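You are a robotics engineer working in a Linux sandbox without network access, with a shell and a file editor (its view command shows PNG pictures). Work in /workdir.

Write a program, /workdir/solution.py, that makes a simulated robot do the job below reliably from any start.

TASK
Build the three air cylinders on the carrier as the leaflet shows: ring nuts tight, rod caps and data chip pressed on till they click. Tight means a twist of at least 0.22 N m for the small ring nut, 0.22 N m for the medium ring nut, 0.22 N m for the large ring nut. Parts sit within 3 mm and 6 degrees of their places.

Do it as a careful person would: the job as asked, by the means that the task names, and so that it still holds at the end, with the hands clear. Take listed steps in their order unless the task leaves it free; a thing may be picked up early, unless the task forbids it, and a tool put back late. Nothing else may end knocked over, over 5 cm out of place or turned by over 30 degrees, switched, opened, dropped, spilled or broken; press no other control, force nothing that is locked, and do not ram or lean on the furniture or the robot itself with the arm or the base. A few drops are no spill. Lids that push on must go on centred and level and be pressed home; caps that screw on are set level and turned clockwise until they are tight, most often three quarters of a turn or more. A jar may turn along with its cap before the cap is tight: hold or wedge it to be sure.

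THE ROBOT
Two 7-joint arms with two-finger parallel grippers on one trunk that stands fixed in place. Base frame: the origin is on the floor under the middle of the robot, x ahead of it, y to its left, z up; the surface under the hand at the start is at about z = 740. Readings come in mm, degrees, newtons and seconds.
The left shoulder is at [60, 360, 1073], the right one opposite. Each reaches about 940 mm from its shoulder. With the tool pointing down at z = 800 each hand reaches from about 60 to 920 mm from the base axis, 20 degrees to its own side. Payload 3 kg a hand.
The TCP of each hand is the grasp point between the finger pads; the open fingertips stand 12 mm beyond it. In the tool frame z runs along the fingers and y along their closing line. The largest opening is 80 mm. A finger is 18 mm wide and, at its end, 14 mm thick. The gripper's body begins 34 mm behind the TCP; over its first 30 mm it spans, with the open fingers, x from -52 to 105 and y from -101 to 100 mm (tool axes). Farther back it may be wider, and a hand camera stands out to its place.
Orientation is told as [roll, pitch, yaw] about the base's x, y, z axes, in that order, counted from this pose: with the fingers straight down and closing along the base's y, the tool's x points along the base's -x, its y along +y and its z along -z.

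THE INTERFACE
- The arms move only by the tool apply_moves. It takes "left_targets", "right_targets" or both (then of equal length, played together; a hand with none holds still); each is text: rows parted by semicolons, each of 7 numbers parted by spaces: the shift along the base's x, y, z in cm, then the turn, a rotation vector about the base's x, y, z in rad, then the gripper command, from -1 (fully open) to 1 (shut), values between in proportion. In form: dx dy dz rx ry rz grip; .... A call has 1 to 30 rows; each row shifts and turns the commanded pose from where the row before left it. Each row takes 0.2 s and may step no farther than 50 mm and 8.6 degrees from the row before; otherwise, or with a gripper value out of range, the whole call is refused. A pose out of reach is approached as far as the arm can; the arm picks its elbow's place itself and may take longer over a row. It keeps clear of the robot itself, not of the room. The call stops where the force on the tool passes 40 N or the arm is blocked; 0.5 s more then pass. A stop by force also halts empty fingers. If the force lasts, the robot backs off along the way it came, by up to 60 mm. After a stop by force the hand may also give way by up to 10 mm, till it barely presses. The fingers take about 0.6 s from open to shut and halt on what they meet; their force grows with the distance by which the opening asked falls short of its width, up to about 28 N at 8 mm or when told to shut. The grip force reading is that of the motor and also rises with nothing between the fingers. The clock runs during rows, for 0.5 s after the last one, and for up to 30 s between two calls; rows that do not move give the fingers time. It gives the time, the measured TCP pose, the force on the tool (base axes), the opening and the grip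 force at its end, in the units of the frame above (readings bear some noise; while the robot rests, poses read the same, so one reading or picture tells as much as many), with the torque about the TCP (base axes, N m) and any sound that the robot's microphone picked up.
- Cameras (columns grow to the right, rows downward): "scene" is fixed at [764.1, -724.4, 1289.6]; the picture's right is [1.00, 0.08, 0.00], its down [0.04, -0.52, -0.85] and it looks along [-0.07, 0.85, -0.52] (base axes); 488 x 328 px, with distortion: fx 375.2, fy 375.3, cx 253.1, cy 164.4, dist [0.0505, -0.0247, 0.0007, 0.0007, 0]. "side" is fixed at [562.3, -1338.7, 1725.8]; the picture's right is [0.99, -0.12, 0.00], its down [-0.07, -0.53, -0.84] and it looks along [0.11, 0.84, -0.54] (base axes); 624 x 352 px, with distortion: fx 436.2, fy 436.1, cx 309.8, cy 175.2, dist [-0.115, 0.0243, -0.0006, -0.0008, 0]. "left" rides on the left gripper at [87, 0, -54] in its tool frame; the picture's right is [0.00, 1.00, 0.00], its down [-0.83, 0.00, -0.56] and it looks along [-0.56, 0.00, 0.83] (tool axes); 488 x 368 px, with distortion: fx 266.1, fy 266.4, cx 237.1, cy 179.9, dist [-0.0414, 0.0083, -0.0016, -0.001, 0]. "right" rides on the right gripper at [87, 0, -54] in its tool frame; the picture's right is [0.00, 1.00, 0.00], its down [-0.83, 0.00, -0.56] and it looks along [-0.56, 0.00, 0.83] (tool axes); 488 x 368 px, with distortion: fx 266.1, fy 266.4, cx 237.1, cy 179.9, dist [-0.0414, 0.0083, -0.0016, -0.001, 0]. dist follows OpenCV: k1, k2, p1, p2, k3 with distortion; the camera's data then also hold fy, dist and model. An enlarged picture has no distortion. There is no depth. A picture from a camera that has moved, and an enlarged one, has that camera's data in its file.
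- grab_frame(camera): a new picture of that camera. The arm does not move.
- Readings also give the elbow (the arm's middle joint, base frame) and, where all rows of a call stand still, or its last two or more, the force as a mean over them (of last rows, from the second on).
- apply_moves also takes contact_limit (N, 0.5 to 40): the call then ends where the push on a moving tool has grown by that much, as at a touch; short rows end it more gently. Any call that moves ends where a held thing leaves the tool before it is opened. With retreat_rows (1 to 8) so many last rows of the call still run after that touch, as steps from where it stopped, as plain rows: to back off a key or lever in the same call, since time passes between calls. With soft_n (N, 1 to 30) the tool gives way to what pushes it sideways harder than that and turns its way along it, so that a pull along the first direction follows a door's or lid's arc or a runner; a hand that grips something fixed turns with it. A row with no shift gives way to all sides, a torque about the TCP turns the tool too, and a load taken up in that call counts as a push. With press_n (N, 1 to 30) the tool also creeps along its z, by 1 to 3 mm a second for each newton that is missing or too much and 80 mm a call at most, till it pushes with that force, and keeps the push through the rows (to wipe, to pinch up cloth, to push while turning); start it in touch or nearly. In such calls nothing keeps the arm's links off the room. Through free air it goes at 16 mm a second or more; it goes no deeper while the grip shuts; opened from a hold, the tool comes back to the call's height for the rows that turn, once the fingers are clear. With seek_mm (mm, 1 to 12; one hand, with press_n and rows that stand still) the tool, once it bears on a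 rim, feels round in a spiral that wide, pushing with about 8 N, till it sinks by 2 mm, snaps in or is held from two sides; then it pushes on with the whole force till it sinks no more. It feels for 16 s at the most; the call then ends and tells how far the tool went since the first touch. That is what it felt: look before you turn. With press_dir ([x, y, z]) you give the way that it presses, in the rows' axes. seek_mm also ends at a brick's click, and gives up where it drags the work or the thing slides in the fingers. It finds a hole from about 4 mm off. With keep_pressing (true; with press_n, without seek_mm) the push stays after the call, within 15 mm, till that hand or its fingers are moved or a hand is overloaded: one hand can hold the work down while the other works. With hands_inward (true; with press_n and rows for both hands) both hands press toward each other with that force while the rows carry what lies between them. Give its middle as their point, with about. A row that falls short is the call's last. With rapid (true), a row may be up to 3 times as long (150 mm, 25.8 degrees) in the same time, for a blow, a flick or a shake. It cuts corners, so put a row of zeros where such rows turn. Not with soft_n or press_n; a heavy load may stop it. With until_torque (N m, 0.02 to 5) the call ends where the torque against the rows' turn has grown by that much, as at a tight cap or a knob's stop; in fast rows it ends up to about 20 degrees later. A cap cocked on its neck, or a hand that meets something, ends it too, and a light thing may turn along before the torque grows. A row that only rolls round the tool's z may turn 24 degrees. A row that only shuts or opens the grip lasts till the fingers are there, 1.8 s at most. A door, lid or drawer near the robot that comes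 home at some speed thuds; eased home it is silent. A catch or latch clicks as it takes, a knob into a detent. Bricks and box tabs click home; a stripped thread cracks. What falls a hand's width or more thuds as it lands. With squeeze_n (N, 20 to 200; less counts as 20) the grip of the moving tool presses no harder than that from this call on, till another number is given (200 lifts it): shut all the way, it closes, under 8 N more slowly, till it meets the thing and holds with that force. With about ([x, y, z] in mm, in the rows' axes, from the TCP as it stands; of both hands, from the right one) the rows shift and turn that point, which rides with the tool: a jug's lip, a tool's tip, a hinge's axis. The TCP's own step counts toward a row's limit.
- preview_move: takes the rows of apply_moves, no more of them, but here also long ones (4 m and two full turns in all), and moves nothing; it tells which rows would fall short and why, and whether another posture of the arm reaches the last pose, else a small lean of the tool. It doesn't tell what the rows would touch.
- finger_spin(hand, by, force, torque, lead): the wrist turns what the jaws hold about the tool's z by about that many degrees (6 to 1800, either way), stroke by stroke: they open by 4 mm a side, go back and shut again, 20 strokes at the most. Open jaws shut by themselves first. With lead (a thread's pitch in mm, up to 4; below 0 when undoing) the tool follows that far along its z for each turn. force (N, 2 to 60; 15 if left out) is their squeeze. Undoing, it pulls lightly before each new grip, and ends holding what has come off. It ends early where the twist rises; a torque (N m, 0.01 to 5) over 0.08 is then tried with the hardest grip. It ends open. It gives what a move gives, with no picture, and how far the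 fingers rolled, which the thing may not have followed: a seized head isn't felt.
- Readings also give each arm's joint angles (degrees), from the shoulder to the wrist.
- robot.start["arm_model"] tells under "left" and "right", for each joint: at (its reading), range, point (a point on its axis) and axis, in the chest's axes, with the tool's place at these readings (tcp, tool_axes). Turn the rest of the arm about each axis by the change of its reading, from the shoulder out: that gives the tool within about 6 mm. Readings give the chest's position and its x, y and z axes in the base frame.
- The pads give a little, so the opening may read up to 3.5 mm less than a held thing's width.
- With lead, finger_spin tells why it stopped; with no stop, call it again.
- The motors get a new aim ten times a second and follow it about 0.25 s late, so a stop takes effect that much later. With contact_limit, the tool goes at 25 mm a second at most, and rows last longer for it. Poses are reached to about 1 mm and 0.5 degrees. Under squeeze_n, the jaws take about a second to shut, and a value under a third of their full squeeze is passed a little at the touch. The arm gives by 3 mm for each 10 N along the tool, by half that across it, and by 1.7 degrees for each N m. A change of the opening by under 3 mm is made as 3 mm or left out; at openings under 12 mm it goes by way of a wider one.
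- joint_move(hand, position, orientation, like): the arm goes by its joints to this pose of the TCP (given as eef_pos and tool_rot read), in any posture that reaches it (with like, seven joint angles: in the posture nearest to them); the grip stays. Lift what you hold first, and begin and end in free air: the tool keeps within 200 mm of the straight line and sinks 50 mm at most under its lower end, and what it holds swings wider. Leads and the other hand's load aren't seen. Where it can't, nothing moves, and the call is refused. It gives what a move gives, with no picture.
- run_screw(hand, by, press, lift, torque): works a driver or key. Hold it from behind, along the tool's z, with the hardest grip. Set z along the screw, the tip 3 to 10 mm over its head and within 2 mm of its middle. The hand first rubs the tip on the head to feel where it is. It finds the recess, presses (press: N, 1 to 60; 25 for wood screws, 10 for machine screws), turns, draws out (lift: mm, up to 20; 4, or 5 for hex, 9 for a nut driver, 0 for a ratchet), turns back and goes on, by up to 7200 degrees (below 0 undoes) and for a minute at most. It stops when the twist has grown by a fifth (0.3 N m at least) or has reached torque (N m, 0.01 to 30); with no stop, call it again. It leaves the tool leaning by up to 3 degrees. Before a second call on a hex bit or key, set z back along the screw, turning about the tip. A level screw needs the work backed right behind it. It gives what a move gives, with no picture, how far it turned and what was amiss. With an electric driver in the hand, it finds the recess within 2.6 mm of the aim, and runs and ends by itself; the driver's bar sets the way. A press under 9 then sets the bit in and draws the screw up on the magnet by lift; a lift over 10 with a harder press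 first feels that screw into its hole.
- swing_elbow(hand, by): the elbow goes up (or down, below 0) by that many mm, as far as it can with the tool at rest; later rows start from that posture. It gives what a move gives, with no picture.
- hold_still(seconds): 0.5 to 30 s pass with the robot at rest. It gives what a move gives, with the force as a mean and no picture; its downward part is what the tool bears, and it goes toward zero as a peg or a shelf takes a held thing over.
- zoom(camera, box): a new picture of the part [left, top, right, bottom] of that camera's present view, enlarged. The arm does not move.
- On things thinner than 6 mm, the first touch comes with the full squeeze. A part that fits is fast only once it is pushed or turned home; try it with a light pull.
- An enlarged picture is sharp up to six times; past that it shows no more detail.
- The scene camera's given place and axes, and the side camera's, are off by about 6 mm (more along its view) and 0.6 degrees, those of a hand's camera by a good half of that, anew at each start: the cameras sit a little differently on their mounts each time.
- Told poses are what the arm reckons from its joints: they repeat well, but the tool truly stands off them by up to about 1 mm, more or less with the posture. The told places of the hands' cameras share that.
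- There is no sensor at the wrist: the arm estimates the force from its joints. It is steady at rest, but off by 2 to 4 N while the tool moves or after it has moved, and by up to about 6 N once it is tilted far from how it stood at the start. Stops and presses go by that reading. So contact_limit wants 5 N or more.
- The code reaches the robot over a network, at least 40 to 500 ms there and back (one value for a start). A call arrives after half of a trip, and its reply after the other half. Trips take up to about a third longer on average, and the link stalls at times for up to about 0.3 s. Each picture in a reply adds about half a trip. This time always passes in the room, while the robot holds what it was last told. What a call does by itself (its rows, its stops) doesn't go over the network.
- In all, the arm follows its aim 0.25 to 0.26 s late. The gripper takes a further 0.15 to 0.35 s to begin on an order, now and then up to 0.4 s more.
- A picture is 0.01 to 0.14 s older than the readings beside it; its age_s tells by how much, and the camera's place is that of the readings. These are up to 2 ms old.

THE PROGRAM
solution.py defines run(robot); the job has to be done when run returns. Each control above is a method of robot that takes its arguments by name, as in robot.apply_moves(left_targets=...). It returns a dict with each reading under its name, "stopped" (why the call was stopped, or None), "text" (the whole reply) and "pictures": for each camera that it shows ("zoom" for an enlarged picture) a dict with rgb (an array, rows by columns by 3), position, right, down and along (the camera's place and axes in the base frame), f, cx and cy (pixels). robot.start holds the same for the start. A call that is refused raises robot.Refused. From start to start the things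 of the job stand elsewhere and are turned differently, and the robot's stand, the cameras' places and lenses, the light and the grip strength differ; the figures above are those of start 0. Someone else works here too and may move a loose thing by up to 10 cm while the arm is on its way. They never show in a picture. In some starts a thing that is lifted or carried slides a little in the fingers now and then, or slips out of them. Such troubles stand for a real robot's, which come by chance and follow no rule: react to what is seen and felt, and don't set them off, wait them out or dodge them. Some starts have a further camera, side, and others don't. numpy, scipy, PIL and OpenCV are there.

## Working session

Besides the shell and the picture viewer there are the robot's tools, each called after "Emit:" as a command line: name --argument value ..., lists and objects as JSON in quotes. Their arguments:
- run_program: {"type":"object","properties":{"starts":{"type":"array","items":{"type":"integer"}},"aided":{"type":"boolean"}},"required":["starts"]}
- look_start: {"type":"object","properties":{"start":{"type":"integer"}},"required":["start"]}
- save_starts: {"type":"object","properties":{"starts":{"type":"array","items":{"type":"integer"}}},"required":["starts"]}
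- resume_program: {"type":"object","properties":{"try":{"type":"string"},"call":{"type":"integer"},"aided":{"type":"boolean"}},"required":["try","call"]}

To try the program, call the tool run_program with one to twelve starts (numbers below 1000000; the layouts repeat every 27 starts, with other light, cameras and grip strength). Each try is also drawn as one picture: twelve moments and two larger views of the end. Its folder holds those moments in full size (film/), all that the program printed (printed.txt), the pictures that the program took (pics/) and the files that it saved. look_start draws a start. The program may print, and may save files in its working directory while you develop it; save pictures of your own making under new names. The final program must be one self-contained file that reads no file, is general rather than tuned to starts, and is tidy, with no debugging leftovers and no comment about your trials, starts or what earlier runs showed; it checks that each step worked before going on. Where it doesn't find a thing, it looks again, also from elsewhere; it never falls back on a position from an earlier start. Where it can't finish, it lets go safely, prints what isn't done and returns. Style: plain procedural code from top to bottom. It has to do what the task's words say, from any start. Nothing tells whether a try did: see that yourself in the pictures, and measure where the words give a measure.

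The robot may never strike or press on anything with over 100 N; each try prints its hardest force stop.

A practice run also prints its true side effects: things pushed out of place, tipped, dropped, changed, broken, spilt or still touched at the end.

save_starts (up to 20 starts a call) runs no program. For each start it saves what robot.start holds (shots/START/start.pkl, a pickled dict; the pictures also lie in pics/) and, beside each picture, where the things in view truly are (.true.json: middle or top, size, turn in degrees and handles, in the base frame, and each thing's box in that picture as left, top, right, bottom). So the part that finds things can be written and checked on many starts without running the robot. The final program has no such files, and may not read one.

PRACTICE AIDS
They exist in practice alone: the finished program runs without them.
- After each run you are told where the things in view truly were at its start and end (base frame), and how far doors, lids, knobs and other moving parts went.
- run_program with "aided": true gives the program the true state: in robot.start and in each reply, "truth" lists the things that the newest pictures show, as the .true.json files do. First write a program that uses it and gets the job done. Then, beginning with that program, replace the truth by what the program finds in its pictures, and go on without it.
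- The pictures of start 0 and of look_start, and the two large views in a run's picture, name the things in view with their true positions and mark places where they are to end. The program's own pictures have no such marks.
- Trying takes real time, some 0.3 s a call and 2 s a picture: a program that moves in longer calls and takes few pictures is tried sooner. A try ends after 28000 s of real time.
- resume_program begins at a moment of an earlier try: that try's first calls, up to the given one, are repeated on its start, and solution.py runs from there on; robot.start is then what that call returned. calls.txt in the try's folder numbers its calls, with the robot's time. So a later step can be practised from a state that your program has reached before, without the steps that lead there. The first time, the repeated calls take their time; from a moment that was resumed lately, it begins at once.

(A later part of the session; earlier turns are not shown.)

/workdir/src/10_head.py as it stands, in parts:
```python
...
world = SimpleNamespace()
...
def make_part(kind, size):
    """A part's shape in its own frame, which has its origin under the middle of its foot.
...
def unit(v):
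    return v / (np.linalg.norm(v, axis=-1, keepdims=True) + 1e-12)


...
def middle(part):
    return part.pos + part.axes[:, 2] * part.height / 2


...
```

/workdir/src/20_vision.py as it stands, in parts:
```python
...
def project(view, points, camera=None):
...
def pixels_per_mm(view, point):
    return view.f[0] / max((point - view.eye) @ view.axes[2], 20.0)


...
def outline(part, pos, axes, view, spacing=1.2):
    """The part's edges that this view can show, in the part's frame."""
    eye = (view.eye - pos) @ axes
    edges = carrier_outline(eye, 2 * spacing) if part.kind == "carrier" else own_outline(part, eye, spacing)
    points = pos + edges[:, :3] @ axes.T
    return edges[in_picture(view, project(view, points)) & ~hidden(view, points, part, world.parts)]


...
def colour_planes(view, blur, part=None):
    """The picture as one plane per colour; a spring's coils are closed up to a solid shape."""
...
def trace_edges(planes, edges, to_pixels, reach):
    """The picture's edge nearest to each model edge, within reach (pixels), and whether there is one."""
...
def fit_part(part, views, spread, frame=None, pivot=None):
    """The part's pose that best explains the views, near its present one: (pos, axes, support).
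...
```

```bash
cd /workdir && cat src/45_calib.py src/50_handle.py src/90_run.py dev.py x4.py mk.sh last.sh
```

```text
# ---------------------------------------------------------------- calibrating the hand cameras

def pad_outline(opening):
    """The dark pads' lower and outer edges on the camera's side, in the tool's frame."""
    h = opening / 2
    return np.vstack([edge for s in (1, -1) for edge in (
        line_edge([8.75, s * (h + 1.5), 12], [8.75, s * (h + 8), 12], [0, 0, -1], BLACK, .5),
        line_edge([8.75, s * (h + 9.7), -4], [8.75, s * (h + 9.7), 10], [0, -s, 0], BLACK, 1))])


def solve_mount(views, pad_view):
    """How the camera sits, from views of the carrier and of the pads: (mount, carrier, support)."""
    carrier = world.carrier
    rows, seen, yaws = [], [], []
    for view in views:
        pos, axes, support = fit_part(carrier, [view], (4, 4, 4, .01, .01, .6), pivot=middle(carrier))
        if support > .5:
            rows.append(np.hstack([-view.told[1].T, np.eye(3)]))
            seen.append(pos - carrier.pos - (view.eye - view.told[0]))
            yaws.append(bearing(axes[:, 0]))
    if len(rows) < 3:
        return None, None, 0.0
    first = np.linalg.lstsq(np.vstack(rows + [np.diag([.02] * 5 + [.2])]), np.concatenate(seen + [np.zeros(6)]),
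                            rcond=None)[0]

    def placed(x):
        return carrier.pos + x[6:9], about_z(x[9])

    def carrier_target(view):
        def pixels_for(x, points):
            return project(view, placed(x)[0] + points @ placed(x)[1].T, mounted(view, x))
        return (colour_planes(view, .7), pixels_per_mm(view, carrier.pos),
                lambda x: outline(carrier, *placed(x), view), pixels_for)

    def pad_pixels(x, points):
        return project(pad_view, pad_view.tcp + (points + [0, x[10], 0]) @ pad_view.tool.T, mounted(pad_view, x))

    x = np.array([*first[:3], 0, 0, 0, *first[3:], np.median(yaws), 0])
    prior = np.array([0] * 9 + [x[9], 0])
    spread = np.array([4, 4, 4, .6, .6, .6, 30, 30, 5, 5, 1])
    targets = [carrier_target(view) for view in views]
    x, _ = refine(targets, x, np.concatenate([x[:3], prior[3:]]), spread, (2.0, 1.2))
    pad_edges, pad_planes = pad_outline(pad_view.opening), colour_planes(pad_view, .7)
    rise = np.arange(-12, 12.1, .4)[:, None] * np.concatenate([views[0].told[1] @ UP, np.zeros(5), [1, 0, 0]])
    pixel_sets = np.stack([pad_pixels(x + r, pad_edges[:, :3]) for r in rise], 1)
    x = x + rise[edge_scores(colour_planes(pad_view, 2.0), pad_edges, lambda p: pad_pixels(x, p), pixel_sets, 20).argmax()]
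    targets.append((pad_planes, pixels_per_mm(pad_view, pad_view.tcp), lambda x: pad_edges, pad_pixels))
    x, support = refine(targets, x, prior, spread, (1.5, 1.0, .7, .6))
    return x[:6], make_carrier(placed(x)[0], x[9]), support


def calibrate(hand):
    """Looks at the carrier from three sides and works out how the hand's camera sits."""
    side, views = SIDE[hand], []
    world.opening[hand] = 44.0
    offset = np.array([-35.0, 0]) if hand == "left" else np.array([-85.0, -85])
    for yaw in (0, 65 * side, -65 * side):
        pose = within_reach(hand, np.array([*on_carrier(offset, 145), yaw, 0]))
        travel(hand, pose, still=2)
        spots = ([-12, 45], [0, -50]) if hand == "left" else ([-5, -45],)
        views += [look_at(hand, on_carrier(xy, POCKET_TOP), 62) for xy in spots]
        if yaw == 0:
            pad_view = look_at(hand, pose[:3] - 5 * UP, 32)
    mount, carrier, support = solve_mount(views, pad_view)
    if support < .6:
        raise Trouble(f"the {hand} camera could not be calibrated on the carrier")
    world.mount[hand] = mount
    return carrier


# ---------------------------------------------------------------- taking and setting down parts

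def grasp_pose(part, yaw, pitch, short=0.0):
    """The pose that takes an upright part; a leaning hand may stop a little short of its axis."""
    slant, sign = np.radians(abs(pitch)), np.sign(pitch)
    tip = 12.2 * np.cos(slant) + 9 * np.sin(slant)
    floor = {"guide bush": 10.8, "rod cap": 3.0, "ring nut": 3.0, "data chip": 3.0}.get(part.kind, 0)
    height = max(part.hold - 12.2 + min(tip, 12.2) - (3 if pitch else 0), floor + tip)
    aside = about_z(yaw)[:, 0] * sign * (3 * np.sin(slant) + short)
    return np.array([*(part.pos - aside + height * UP), yaw, pitch])


def grasp_room(hand, part, pose, opening, columns):
    points = hand_points(hand, pose, opening)
    body = points[((points - pose[:3]) @ tool_axes(pose))[:, 2] < -33]
    return min(clearance(points, columns), clearance(body, columns_of(part)) + 3,
               body[:, 2].min() - world.carrier.pos[2] - 2)


def grasps(hand, part, pitches):
    """Ways to take the part where it stands, best first: (merit, room, pose, opening)."""
    columns, found = obstacles(part), []
    ahead = bearing(part.pos - SHOULDER[hand])
    for pitch in pitches:
        for wound in np.arange(-190, 100, 10):
            pose = grasp_pose(part, ahead + SIDE[hand] * wound, pitch)
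            if pitch and not reachable(hand, pose, 708):
                pose = grasp_pose(part, pose[3], pitch, 5.0)
            if reachable(hand, pose) and (not pitch or pitch * np.cos(np.radians(wound)) > 0):
                for play in (16, 9):
                    opening = min(80.0, part.width + play)
                    room = grasp_room(hand, part, pose, opening, columns)
                    merit = (min(room, 12) + min(room, 25) / 10 - abs(wound) / 60 - abs(pitch) / 8 - (16 - play) / 3
                             - max(0.0, stretch(hand, pose) - 705) / 3)
                    found.append((merit, room, pose, opening))
                    if room > 12:
                        break
    return sorted((g for g in found if g[1] > 2), key=lambda g: -g[0])


def spot_part(hand, part, spread=(3, 3, .4, .05, .05, 3)):
    """Looks at a part from where the hand is and corrects its place. Gives whether it is there."""
    view = look_at(hand, middle(part), part.radius + part.height * .35 + 2.5 * spread[0] + 4)
    spread = np.array(spread, float)
    spread[5] = spread[5] if part.foot else .01
    pos, axes, support = fit_part(part, [view], spread)
    if support > .45:
        part.pos, part.axes = pos, axes
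    return support > .45


def check_grip(hand, part, spread=(1.5, .7, 1.5, .3, 2, 1.5)):
    """Looks how the part sits in the fingers. Gives whether it is there."""
    tcp, tool = tool_of(hand)
    part.pos, part.axes = tcp + tool @ part.grip[0], tool @ part.grip[1]
    view = look_at(hand, middle(part), part.radius + part.height * .35 + 2.5 * spread[0] + 4)
    spread = np.array(spread, float)
    spread[5] = spread[5] if part.foot else .01
    pos, axes, support = fit_part(part, [view], spread, tool, tcp + 3 * tool[:, 2])
    if support > .4:
        part.pos, part.axes = pos, axes
        part.grip = ((pos - tcp) @ tool, tool.T @ axes)
    return support > .4


def pick(hand, part, pose, opening):
    """Takes the part with the planned grasp and lifts it a little."""
    world.opening[hand] = opening
    above = max(25.0, part.pos[2] + part.height + 28 - pose[2])
    travel(hand, raised(pose, above), still=2)
    planned = part.pos.copy()
    if not spot_part(hand, part):
        raise Trouble(f"the {part.name} is not where it was")
    pose = pose + np.array([*(part.pos - planned), 0, 0])
    move(hand, raised(pose, above - 4), raised(pose, 8), step=12)
    stopped = move(hand, pose, step=4, contact_limit=10)
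    spot_part(hand, part, (.8, .8, .4, .05, .05, 1))
    set_fingers(hand, 0)
    tcp, tool = tool_of(hand)
    offset = (part.pos - tcp) @ tool
    part.grip = (offset * [1, 0, 1], tool.T @ part.axes)
    world.held[hand] = part
    move(hand, raised(pose_of(hand), 15), step=8)
    check_grip(hand, part)


def pose_for(part, pos, yaw):
    """The hand's pose at that yaw which holds the part upright at pos."""
    lean = part.grip[1][:, 2]
    pose = np.array([0, 0, 0, yaw, np.degrees(np.arctan2(-lean[0], -lean[2]))])
    pose[:3] = pos - tool_axes(pose) @ part.grip[0]
    return pose


def let_go(hand, part, play=10.0, rise=30.0):
    set_fingers(hand, part.width + play)
    tcp, tool = tool_of(hand)
    world.held[hand] = None
    move(hand, raised(pose_of(hand), 8), raised(pose_of(hand), rise), step=15, still=2)


def begin(robot):
    world.robot, world.reply = robot, robot.start
    world.mount = {hand: np.zeros(6) for hand in SIDE}
    world.opening = {hand: 80.0 for hand in SIDE}
    world.held = {hand: None for hand in SIDE}
    world.parts = [make_part("data chip", 0)] + [make_part(kind, size) for kind in STEPS for size in range(3)]
    world.lens = {hand: grab(hand) for hand in SIDE}


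# ---- development only
import pickle, time, os, sys
np.set_printoptions(precision=2,suppress=True,linewidth=200)
DEV=SimpleNamespace(n=0,calls=0,fits=[])
def P(name): return next(p for p in world.parts if p.name==name)
def st(h='left'):
    r=world.reply
    extra=' | '.join(l for l in r['text'].split('\n') if not l.startswith(('left_','right_','chest','time_s')) and 'joints allow' not in l)
    return f"[{DEV.calls}] t={r['time_s']} {pose_of(h)} F={r[h+'_wrist_force']} M={r[h+'_moment']} w={r[h+'_grip_width']} gf={r[h+'_finger_force']} {extra}"
class Counter:
    def __init__(s,r): s._r=r; s.start=r.start; s.Refused=r.Refused
    def __getattr__(s,n):
        f=getattr(s._r,n)
        def g(**k):
            r=f(**k); DEV.calls+=1; return r
        return g
def overlay(view,part,pos,axes):
    im=np.ascontiguousarray(view.rgb[:,:,::-1])
    e=outline(part,pos,axes,view)
    for u,v in project(view,pos+e[:,:3]@axes.T): cv2.circle(im,(int(u*16),int(v*16)),12,(0,255,0),-1,cv2.LINE_AA,4)
    return im
_fit_part=fit_part
def fit_part(part,views,spread,frame=None,pivot=None):
    pos,axes,sup=_fit_part(part,views,spread,frame,pivot)
    if part.kind!='carrier' and getattr(DEV,'verbose',True):
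        DEV.n+=1
        os.makedirs('fits',exist_ok=True)
        im=overlay(views[0],part,pos,axes); cv2.putText(im,f'{DEV.n} {part.name} {sup:.2f}',(4,28),0,.6,(0,255,255),2)
        cv2.imwrite(f'fits/{DEV.n:03d}.jpg',im)
        print(f'   fit {DEV.n} {part.name}{" (held)" if frame is not None else ""} sup={sup:.2f} pos={pos} d={pos-part.pos} tilt={np.degrees(axes[:2,2])} yaw={bearing(axes[:,0]):.1f}')
        pickle.dump((part,[vars(v) for v in views],spread,frame,pivot,world.parts,(pos,axes,sup)),open(f'fits/{DEV.n:03d}.pkl','wb'))
    return pos,axes,sup
def save(tag):
    d={k:v for k,v in vars(world).items() if k not in('robot','reply')}
    pickle.dump((d,DEV.calls,DEV.n),open(f'state_{tag}.pkl','wb')); print(f'== state {tag} at call {DEV.calls}')
def restore(robot,path):
    d,DEV.calls,DEV.n=pickle.load(open('/workdir/runs/'+path,'rb'))
    vars(world).update(d); world.robot=Counter(robot); world.reply=robot.start
def from_truth(robot):
    for t in robot.start['truth']:
        p=P(t['name']); p.pos=np.array([*t['centre'][:2],740.]); p.axes=about_z(t['yaw'])
    for n,xy in (('data chip',(620,139)),('large ring nut',(682,-257)),('large rod cap',(912,558))): P(n).pos=np.array([*xy,740.])
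    world.carrier=make_carrier(np.array([765.,160,740]),0)
    world.leaflet=SimpleNamespace(pos=np.array([894.,25,740]),axes=about_z(9.5))
def probe(h,part,pos,yaw,zs,limit=12):
    for z in zs:
        q=pose_for(part,np.array([pos[0],pos[1],z]),yaw)
        s=move(h,q,step=4,contact_limit=limit); print('  z',round(z-740,1),'part',carried(pose_of(h),part.grip)[0]-[pos[0],pos[1],740],st(h))
        if s: break
def run(robot):
    begin(Counter(robot)); from_truth(robot)
    world.carrier=calibrate('left'); print(world.mount,world.carrier.pos,bearing(world.carrier.axes[:,0]))
    save('cal')
    h='left'; T=world.carrier.pos[2]
    part=P('data chip'); g=grasps(h,part,[0])[0]; print(g)
    pick(h,part,*g[2:]); print(st(),part.grip[0])
    seat=on_carrier(SOCKET,12)
    travel(h,pose_for(part,seat+12*UP,0),still=2); check_grip(h,part); print(st())
    save('chip')
    probe(h,part,seat,0,T+np.array([20,18,16,14,13,12,11,10,9,8,7,6,5]),30)
    let_go(h,part); part.pos=seat; spot_part(h,part,(1,1,2,.5,.5,1))
    part=P('small barrel'); g=grasps(h,part,[0])[0]; print(g)
    pick(h,part,*g[2:]); print(st(),part.grip[0])
    seat=on_carrier(POCKETS[0],12)
    yaw=wrap(pose_of(h)[3]-bearing(part.axes[:,0])+bearing(world.carrier.axes[:,0]),90)
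    travel(h,pose_for(part,seat+14*UP,yaw),still=2); check_grip(h,part); print(st())
    yaw=wrap(pose_of(h)[3]-bearing(part.axes[:,0])+bearing(world.carrier.axes[:,0]),90)
    probe(h,part,seat,yaw,T+np.array([22,19,16,13,11,9,7]))
    let_go(h,part); part.pos=seat; part.axes=world.carrier.axes; spot_part(h,part,(1,1,1,.05,.05,1))
    save('barrel')
#!/bin/bash
cd /workdir; cat src/*.py "$@" > solution.py; python3 -m py_compile solution.py && wc -l solution.py
#!/bin/bash
cd /workdir; d=$(ls -d runs/* | tail -${1:-1} | head -1); echo $d; date; cut -c1-${2:-250} $d/printed.txt
```

```bash
cd /workdir && ./last.sh 1 260 | head -70; ls runs/007_start0/fits; cat mont.py; python3 mont.py tmp/m.jpg 3 1 runs/007_start0/fits/*.jpg
```

```text
runs/007_start0
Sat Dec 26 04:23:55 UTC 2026
{'left': array([-1.45, -0.34, -2.34,  0.19, -0.3 , -0.11]), 'right': array([0., 0., 0., 0., 0., 0.])} [764.87 159.87 738.4 ] 0.17278051904511144
== state cal at call 12
(np.float64(14.5), np.float64(30.0), array([620.  , 139.  , 760.5 , -21.54,   0.  ]), 34.0)
   fit 1 data chip sup=0.56 pos=[617.9  139.65 739.67] d=[-2.1   0.65 -0.33] tilt=[-0. -0.] yaw=0.0
   fit 2 data chip sup=0.49 pos=[618.01 140.02 739.29] d=[ 0.11  0.37 -0.38] tilt=[-0.  0.] yaw=0.0
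   fit 3 data chip (held) sup=0.51 pos=[618.51 138.26 753.84] d=[ 0.14 -0.86 -0.76] tilt=[-0.35  0.18] yaw=0.0
[20] t=32.5 [618.2 139.3 775.4 -21.9  -0.1] F=[0.1, 0.1, -2.9] M=[-0.13, 0.07, -0.03] w=16.8 gf=28.3  [-0.72 -0.74 21.57]
   fit 4 data chip (held) sup=0.57 pos=[720.36 202.24 761.59] d=[ 1.3   0.21 -0.24] tilt=[-0.71 -0.46] yaw=21.7
[22] t=35.9 [718.5 202.7 783.4  -0.2  -0.4] F=[0.3, -0.1, -1.3] M=[-0.08, 0.02, 0.0] w=16.8 gf=27.9 
== state chip at call 22
  z 18.4 part [ 0.49 -0.41 19.16] [23] t=37.7 [718.8 201.7 781.    0.2  -1.2] F=[-0.8, -0.4, -0.3] M=[0.01, -0.07, 0.05] w=16.8 gf=28.3 
  z 16.4 part [ 0.49 -0.21 15.56] [24] t=38.9 [718.8 201.9 777.4   0.2  -1.2] F=[-0.2, -1.8, -1.6] M=[0.1, 0.03, 0.12] w=16.8 gf=28.2 
  z 14.4 part [-0.81  0.69 14.76] [25] t=40.1 [717.5 202.8 776.6   0.2  -1.2] F=[0.0, -1.9, -0.7] M=[0.13, 0.09, 0.1] w=16.8 gf=28.7 
  z 12.4 part [ 0.33 -0.12 11.78] [26] t=41.4 [718.5 202.  773.6  -0.3  -0.8] F=[-1.1, -2.1, -1.6] M=[0.0, -0.21, 0.1] w=16.8 gf=27.6 
  z 11.4 part [ 0.24 -0.12 11.86] [27] t=42.7 [718.6 202.  773.7  -0.3  -1.3] F=[-0.6, -2.5, -1.5] M=[0.14, -0.1, 0.06] w=16.8 gf=28.1 
  z 10.4 part [ 0.45 -0.11 11.46] [28] t=43.9 [718.8 202.  773.3   0.2  -1.3] F=[-0.5, -2.1, 1.3] M=[0.14, 0.0, 0.07] w=16.8 gf=28.1 
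  z 9.4 part [ 0.45 -0.1  11.28] [29] t=45.1 [718.5 202.  773.1   0.2  -0.5] F=[0.5, -1.1, 4.7] M=[0.05, 0.04, 0.01] w=16.8 gf=27.9 
  z 8.4 part [ 0.48 -0.22 11.26] [30] t=46.4 [718.8 201.9 773.1  -0.3  -1.2] F=[-2.1, 0.1, 9.5] M=[0.05, -0.05, -0.09] w=16.8 gf=27.5 
  z 7.4 part [ 0.08 -0.1  10.08] [31] t=47.6 [718.2 202.  771.9   0.3  -0.7] F=[-3.4, 0.4, 15.3] M=[-0.02, -0.01, -0.13] w=16.8 gf=27.9 heard: snap
  z 6.4 part [ 0.08 -0.11  9.56] [32] t=48.8 [718.4 202.  771.4  -0.1  -1.2] F=[-6.1, 2.4, 20.8] M=[-0.11, -0.08, -0.05] w=16.8 gf=27.5 
  z 5.4 part [0.56 0.19 8.67] [33] t=50.6 [718.8 202.3 770.5  -0.1  -1. ] F=[-9.4, 1.7, 26.2] M=[-0.17, -0.06, -0.09] w=16.8 gf=28.3 
  z 4.4 part [0.67 0.19 8.58] [34] t=52.5 [718.8 202.3 770.4  -0.1  -0.7] F=[-11.0, 2.8, 33.2] M=[-0.17, -0.07, -0.11] w=16.8 gf=28.1 
  z 3.4 part [0.71 0.19 8.68] [35] t=53.8 [718.8 202.3 770.5  -0.1  -0.6] F=[-4.9, -0.1, 3.7] M=[-0.13, -0.06, -0.09] w=16.8 gf=28.4 stops so far: 1, the hardest at 44 N | stopped in row 3 (left hand): the force on the tool passed its limit at 44 N (the readin
   fit 5 data chip sup=0.72 pos=[720.12 201.7  750.36] d=[ 0.25  0.11 -0.04] tilt=[-0.71 -0.4 ] yaw=21.7
(np.float64(14.48911520559402), np.float64(24.891152055940196), array([730.  , 349.  , 794.  ,  -0.94,   0.  ]), 49.0)
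   fit 6 small barrel sup=0.70 pos=[729.17 348.36 738.3 ] d=[-0.83 -0.64 -1.7 ] tilt=[-0.01  0.  ] yaw=-116.2
   fit 7 small barrel sup=0.79 pos=[730.18 348.38 737.63] d=[ 1.01  0.02 -0.67] tilt=[-0.  0.] yaw=-115.1
   fit 8 small barrel (held) sup=0.80 pos=[730.05 347.5  751.78] d=[ 0.78 -0.69 -0.35] tilt=[0.13 0.16] yaw=-114.3
[46] t=70.8 [728.5 348.2 808.1  -0.9   0.3] F=[-0.2, -0.2, -3.2] M=[-0.13, -0.02, -0.11] w=32.4 gf=27.9 stops so far: 1, the hardest at 44 N [-1.27 -0.68 56.33]
   fit 9 small barrel (held) sup=0.82 pos=[763.9  241.43 764.52] d=[-0.82 -0.03  0.35] tilt=[0.37 0.4 ] yaw=-89.8
[48] t=74.3 [763.1 241.5 820.5  23.4   0.2] F=[-0.2, -0.6, -3.1] M=[-0.07, -0.03, 0.0] w=32.4 gf=28.2 stops so far: 1, the hardest at 44 N
  z 20.4 part [ 0.03 -0.2  20.13] [49] t=76.7 [763.4 241.3 816.1  23.4   0.7] F=[0.3, -1.0, -2.6] M=[0.11, -0.03, -0.01] w=32.4 gf=28.1 stops so far: 1, the hardest at 44 N
  z 17.4 part [-0.07  0.9  17.73] [50] t=78.0 [763.3 242.4 813.7  23.4   0.7] F=[-0.1, -1.0, -1.9] M=[0.08, -0.01, 0.08] w=32.4 gf=28.3 stops so far: 1, the hardest at 44 N
  z 14.4 part [ 0.7  -0.22 15.24] [51] t=79.2 [763.9 241.2 811.2  23.4   0.9] F=[1.6, -1.4, 0.9] M=[-0.08, 0.08, 0.07] w=32.4 gf=28.2 stops so far: 1, the hardest at 44 N
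  z 11.4 part [-0.27 -0.4  10.13] [52] t=80.4 [763.1 241.1 806.1  23.4   0.7] F=[0.5, -2.1, -1.5] M=[-0.02, -0.05, -0.01] w=32.4 gf=27.4 stops so far: 1, the hardest at 44 N
  z 9.4 part [-0.17 -0.4  10.13] [53] t=81.7 [763.2 241.1 806.1  23.3   0.7] F=[-0.4, -3.3, -1.0] M=[-0.13, -0.07, 0.01] w=32.4 gf=28.1 stops so far: 1, the hardest at 44 N
  z 7.4 part [0.81 0.48 9.54] [54] t=82.9 [764.  241.9 805.5  23.3   0.9] F=[1.4, -3.6, 2.7] M=[-0.07, 0.05, -0.02] w=32.4 gf=28.1 stops so far: 1, the hardest at 44 N
  z 5.4 part [1.63 0.6  9.13] [55] t=84.8 [765.  242.1 805.1  23.3   0.7] F=[1.8, -2.6, 7.7] M=[0.04, 0.09, 0.07] w=32.4 gf=28.5 stops so far: 1, the hardest at 44 N
   fit 10 small barrel sup=0.68 pos=[766.11 242.14 749.29] d=[ 1.49  0.52 -1.11] tilt=[ 0.01 -0.01] yaw=-0.3
== state barrel at call 58
001.jpg
001.pkl
002.jpg
002.pkl
003.jpg
003.pkl
004.jpg
004.pkl
005.jpg
005.pkl
006.jpg
006.pkl
007.jpg
007.pkl
008.jpg
008.pkl
009.jpg
009.pkl
010.jpg
010.pkl
import sys, cv2, numpy as np
def mont(files, out, cols=3, scale=1.0, labels=None):
    ims=[cv2.imread(f) if isinstance(f,str) else f for f in files]
    ims=[cv2.resize(i,None,fx=scale,fy=scale,interpolation=cv2.INTER_AREA if scale<1 else cv2.INTER_CUBIC) for i in ims]
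    h=max(i.shape[0] for i in ims); w=max(i.shape[1] for i in ims)
    rows=(len(ims)+cols-1)//cols
    M=np.zeros((rows*h,cols*w,3),np.uint8)
    for k,i in enumerate(ims):
        r,c=divmod(k,cols); M[r*h:r*h+i.shape[0],c*w:c*w+i.shape[1]]=i
        t=labels[k] if labels else (files[k][-28:] if isinstance(files[k],str) else str(k))
        cv2.putText(M,t,(c*w+3,r*h+12),cv2.FONT_HERSHEY_SIMPLEX,0.4,(0,255,255),1)
    cv2.imwrite(out,M)
if __name__=='__main__':
    mont(sys.argv[4:],sys.argv[1],int(sys.argv[2]),float(sys.argv[3]))
```

View /workdir/tmp/m.jpg

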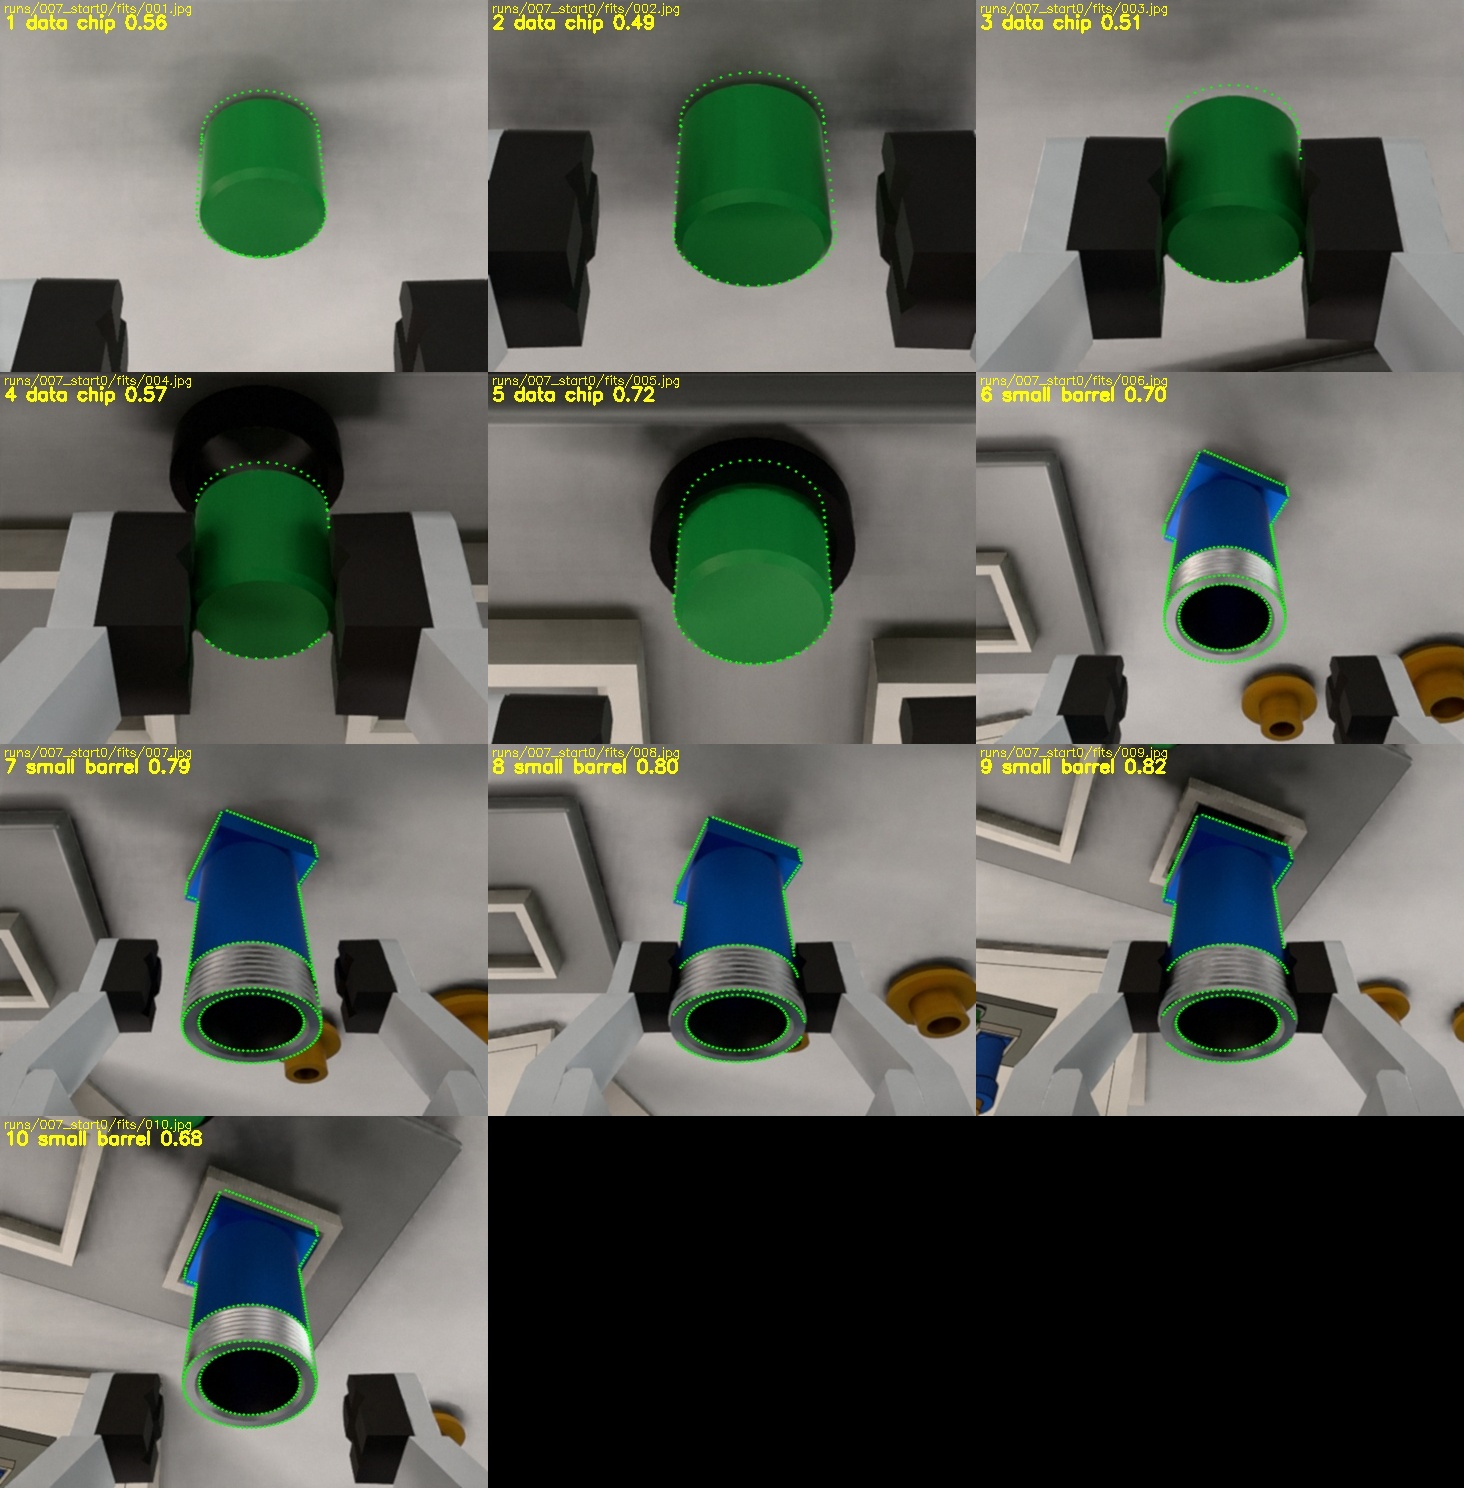

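View /workdir/start0/pics/000_scene.png

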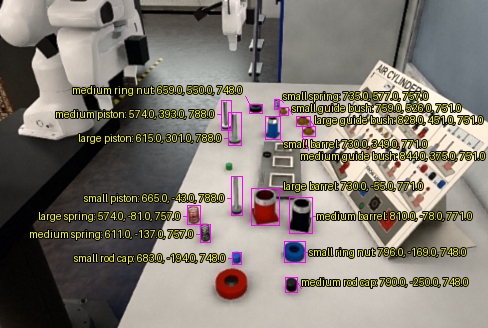

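```bash
cd /workdir && ls runs/007_start0 runs/007_start0/pics | head -60; head -30 runs/007_start0/calls.txt | cut -c1-200; ls -la --time-style=full-iso runs/007_start0/pics | head -30; ls -la --time-style=full-iso runs/007_start0/
```

```text
runs/007_start0:
calls.txt
film
film.png
fits
pics
printed.txt
solution.py
state_barrel.pkl
state_cal.pkl
state_chip.pkl

runs/007_start0/pics:
000_left.json
000_left.png
000_right.json
000_right.png
000_scene.json
000_scene.png
000_side.json
000_side.png
001_left.json
001_left.png
002_right.json
002_right.png
004_zoom.json
004_zoom.png
005_zoom.json
005_zoom.png
006_zoom.json
006_zoom.png
009_zoom.json
009_zoom.png
010_zoom.json
010_zoom.png
013_zoom.json
013_zoom.png
014_zoom.json
014_zoom.png
017_zoom.json
017_zoom.png
020_zoom.json
020_zoom.png
024_zoom.json
024_zoom.png
027_zoom.json
027_zoom.png
046_zoom.json
046_zoom.png
049_zoom.json
049_zoom.png
052_zoom.json
052_zoom.png
056_zoom.json
056_zoom.png
059_zoom.json
059_zoom.png
071_zoom.json
071_zoom.png
1 0.2 s grab_frame
2 0.7 s grab_frame
3 3.9 s apply_moves
4 4.2 s zoom
5 4.7 s zoom
6 5.1 s zoom
7 9.0 s apply_moves
8 9.3 s zoom
9 9.8 s zoom
10 15.3 s apply_moves
11 15.6 s zoom
12 16.1 s zoom
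13 24.4 s apply_moves
14 24.7 s zoom
15 26.9 s apply_moves
16 28.7 s apply_moves
17 29.0 s zoom
18 30.7 s apply_moves
19 32.5 s apply_moves
20 32.8 s zoom
21 35.9 s apply_moves
22 36.2 s zoom
23 37.7 s apply_moves
24 38.9 s apply_moves
25 40.1 s apply_moves
26 41.4 s apply_moves
27 42.7 s apply_moves
28 43.9 s apply_moves
29 45.1 s apply_moves
30 46.4 s apply_moves
total 5064
drwxr-xr-x 2 agent agent   4096 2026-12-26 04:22:40.257073409 +0000 .
drwxr-xr-x 5 agent agent   4096 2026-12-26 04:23:00.548534962 +0000 ..
-rw-r--r-- 1 agent agent    274 1970-01-01 00:00:00.000000000 +0000 000_left.json
-rw-r--r-- 1 agent agent 219976 1970-01-01 00:00:00.000000000 +0000 000_left.png
-rw-r--r-- 1 agent agent    275 1970-01-01 00:00:00.000000000 +0000 000_right.json
-rw-r--r-- 1 agent agent 271626 1970-01-01 00:00:00.000000000 +0000 000_right.png
-rw-r--r-- 1 agent agent    273 1970-01-01 00:00:00.000000000 +0000 000_scene.json
-rw-r--r-- 1 agent agent 227110 1970-01-01 00:00:00.000000000 +0000 000_scene.png
-rw-r--r-- 1 agent agent    276 1970-01-01 00:00:00.000000000 +0000 000_side.json
-rw-r--r-- 1 agent agent 301111 1970-01-01 00:00:00.000000000 +0000 000_side.png
-rw-r--r-- 1 agent agent    272 1970-01-01 00:00:00.000000000 +0000 001_left.json
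-rw-r--r-- 1 agent agent 218772 1970-01-01 00:00:00.000000000 +0000 001_left.png
-rw-r--r-- 1 agent agent    275 1970-01-01 00:00:00.000000000 +0000 002_right.json
-rw-r--r-- 1 agent agent 268866 1970-01-01 00:00:00.000000000 +0000 002_right.png
-rw-r--r-- 1 agent agent    193 1970-01-01 00:00:00.000000000 +0000 004_zoom.json
-rw-r--r-- 1 agent agent 197024 1970-01-01 00:00:00.000000000 +0000 004_zoom.png
-rw-r--r-- 1 agent agent    191 1970-01-01 00:00:00.000000000 +0000 005_zoom.json
-rw-r--r-- 1 agent agent 198785 1970-01-01 00:00:00.000000000 +0000 005_zoom.png
-rw-r--r-- 1 agent agent    191 1970-01-01 00:00:00.000000000 +0000 006_zoom.json
-rw-r--r-- 1 agent agent 212681 1970-01-01 00:00:00.000000000 +0000 006_zoom.png
-rw-r--r-- 1 agent agent    195 1970-01-01 00:00:00.000000000 +0000 009_zoom.json
-rw-r--r-- 1 agent agent 220279 1970-01-01 00:00:00.000000000 +0000 009_zoom.png
-rw-r--r-- 1 agent agent    194 1970-01-01 00:00:00.000000000 +0000 010_zoom.json
-rw-r--r-- 1 agent agent 226409 1970-01-01 00:00:00.000000000 +0000 010_zoom.png
-rw-r--r-- 1 agent agent    196 1970-01-01 00:00:00.000000000 +0000 013_zoom.json
-rw-r--r-- 1 agent agent 220531 1970-01-01 00:00:00.000000000 +0000 013_zoom.png
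-rw-r--r-- 1 agent agent    197 1970-01-01 00:00:00.000000000 +0000 014_zoom.json
-rw-r--r-- 1 agent agent 219710 1970-01-01 00:00:00.000000000 +0000 014_zoom.png
-rw-r--r-- 1 agent agent    192 1970-01-01 00:00:00.000000000 +0000 017_zoom.json
total 4684
drwxr-xr-x 5 agent agent    4096 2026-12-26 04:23:00.548534962 +0000 .
drwxr-xr-x 7 agent agent    4096 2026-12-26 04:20:09.228526772 +0000 ..
-rw-r--r-- 1 agent agent    1137 1970-01-01 00:00:00.000000000 +0000 calls.txt
drwxr-xr-x 2 agent agent    4096 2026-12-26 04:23:00.520534961 +0000 film
-rw-r--r-- 1 agent agent 1448974 1970-01-01 00:00:00.000000000 +0000 film.png
drwxr-xr-x 2 agent agent    4096 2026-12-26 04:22:40.357386338 +0000 fits
drwxr-xr-x 2 agent agent    4096 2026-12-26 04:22:40.257073409 +0000 pics
-rw-r--r-- 1 agent agent    5200 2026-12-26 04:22:40.359570471 +0000 printed.txt
-rw-r--r-- 1 agent agent   43854 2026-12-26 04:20:09.240012756 +0000 solution.py
-rw-r--r-- 1 agent agent 1087858 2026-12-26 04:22:40.359570471 +0000 state_barrel.pkl
-rw-r--r-- 1 agent agent 1087529 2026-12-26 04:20:41.535338700 +0000 state_cal.pkl
-rw-r--r-- 1 agent agent 1087697 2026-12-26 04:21:09.016314009 +0000 state_chip.pkl
```

```bash
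cd /workdir && cat > dims.py <<'EOF'
# fit ring radii / heights of a part model to logged close-ups: dims.py tableZ fit.pkl...
import sys,pickle,copy
exec(open('/workdir/src/10_head.py').read()+open('/workdir/src/20_vision.py').read())
np.set_printoptions(precision=2,suppress=True,linewidth=200)
def load(f):
    part,views,spread,frame,pivot,parts,res=pickle.load(open(f,'rb'))
    return part,SimpleNamespace(**views[0]),frame,parts,res
def report(files,z):
    for f in files:
        old,view,frame,parts,res=load(f)
        part=make_part(old.kind,old.size); part.pos,part.axes=res[0].copy(),res[1]
        world.parts=[p for p in parts if p.name!=part.name]
        if z is not None:
            ray=unit(middle(part)-view.eye); part.pos+=ray*(z-part.pos[2])/ray[2]
        part.pos,part.axes,sup=fit_part(part,[view],(.5,.5,.001,.001,.001,1 if part.foot else .001))
        e=outline(part,part.pos,part.axes,view,.6); s=pixels_per_mm(view,middle(part))
        tp=lambda p: project(view,part.pos+p@part.axes.T)
        hit,n,ok=trace_edges(colour_planes(view,.7,part),e,tp,2.2*s)
        miss=-((hit-tp(e[:,:3]))*n).sum(1)/s
        free=fit_part(part,[view],(1,1,2,.001,.001,1 if part.foot else .001))
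        print(f,part.name,'sup %.2f'%sup,part.pos,'free dz %.2f'%(free[0][2]-part.pos[2]),'px/mm %.1f'%s)
        key=[(('side' if abs(r[5])>.9 else 'ring'),round(np.hypot(r[0],r[1]),1) if not(part.foot and r[2]<8.5) else -1,round(r[2],1) if abs(r[5])<.9 else int(r[9])) for r in e]
        print('    ',' | '.join(f'{k[0]} r{k[1]} z{k[2]}: {np.median(miss[m]):+.2f}±{np.percentile(abs(miss[m]-np.median(miss[m])),68):.2f} ({m.sum()})' for k in sorted(set(key)) for m in [np.array([q==k for q in key])&ok] if m.sum()>5))
if __name__=='__main__':
    report(sys.argv[2:],None if sys.argv[1]=='-' else float(sys.argv[1]))
EOF
python3 dims.py 738.4 runs/007_start0/fits/00{1,2,6,7}.pkl;  python3 dims.py 750.4 runs/007_start0/fits/0{05,10}.pkl
```

```text
runs/007_start0/fits/001.pkl data chip sup 0.76 [619.27 139.29 738.4 ] free dz -1.30 px/mm 6.7
     ring r8.0 z17.0: -0.00±0.02 (21) | ring r9.0 z0.0: -0.69±0.22 (49) | ring r9.0 z16.0: -0.08±0.10 (55) | side r9.0 z4: -0.14±0.03 (46)
runs/007_start0/fits/002.pkl data chip sup 0.71 [619.3  139.42 738.4 ] free dz -1.02 px/mm 8.3
     ring r8.0 z17.0: +0.02±0.02 (30) | ring r9.0 z0.0: -0.87±0.23 (49) | ring r9.0 z16.0: -0.14±0.09 (32) | side r9.0 z4: -0.20±0.09 (46)
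runs/007_start0/fits/006.pkl small barrel sup 0.69 [729.07 348.36 738.4 ] free dz -1.23 px/mm 3.0
     ring r-1 z0.0: -0.76±0.52 (106) | ring r-1 z8.0: +0.38±0.31 (27) | ring r12.5 z60.8: -0.23±0.13 (130) | ring r16.3 z62.0: -0.27±0.46 (170) | ring r16.5 z50.0: +0.14±0.09 (69) | side r-1 z0: -0.67±0.42 (20) | side r16.5 z0: -0.42±0.30 (86) | side r16.5 z6: +0.23±0.14 (32)
runs/007_start0/fits/007.pkl small barrel sup 0.54 [729.17 348.39 738.4 ] free dz -0.88 px/mm 3.3
     ring r-1 z0.0: -0.30±0.34 (106) | ring r-1 z8.0: +0.45±0.18 (27) | ring r12.5 z60.8: -0.31±0.15 (130) | ring r16.3 z62.0: -0.13±0.42 (170) | ring r16.5 z50.0: -0.03±0.11 (72) | side r-1 z0: -0.57±0.54 (20) | side r16.5 z0: -0.48±0.08 (100) | side r16.5 z6: +0.12±0.13 (32)
runs/007_start0/fits/005.pkl data chip sup 0.71 [720.09 201.7  750.4 ] free dz -0.11 px/mm 8.4
     ring r8.0 z17.0: -0.00±0.03 (19) | ring r9.0 z0.0: -1.22±0.54 (42) | ring r9.0 z16.0: -0.03±0.04 (54) | side r9.0 z4: +0.03±0.06 (46)
runs/007_start0/fits/010.pkl small barrel sup 0.55 [765.14 241.61 750.4 ] free dz -1.19 px/mm 3.3
     ring r-1 z0.0: -1.26±0.25 (65) | ring r-1 z8.0: +0.74±0.21 (27) | ring r12.5 z60.8: -0.26±0.16 (130) | ring r16.3 z62.0: -0.06±0.38 (170) | ring r16.5 z50.0: +0.15±0.15 (70) | side r-1 z0: -0.97±0.64 (19) | side r16.5 z0: -0.24±0.35 (93) | side r16.5 z6: -0.10±0.30 (32)
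```

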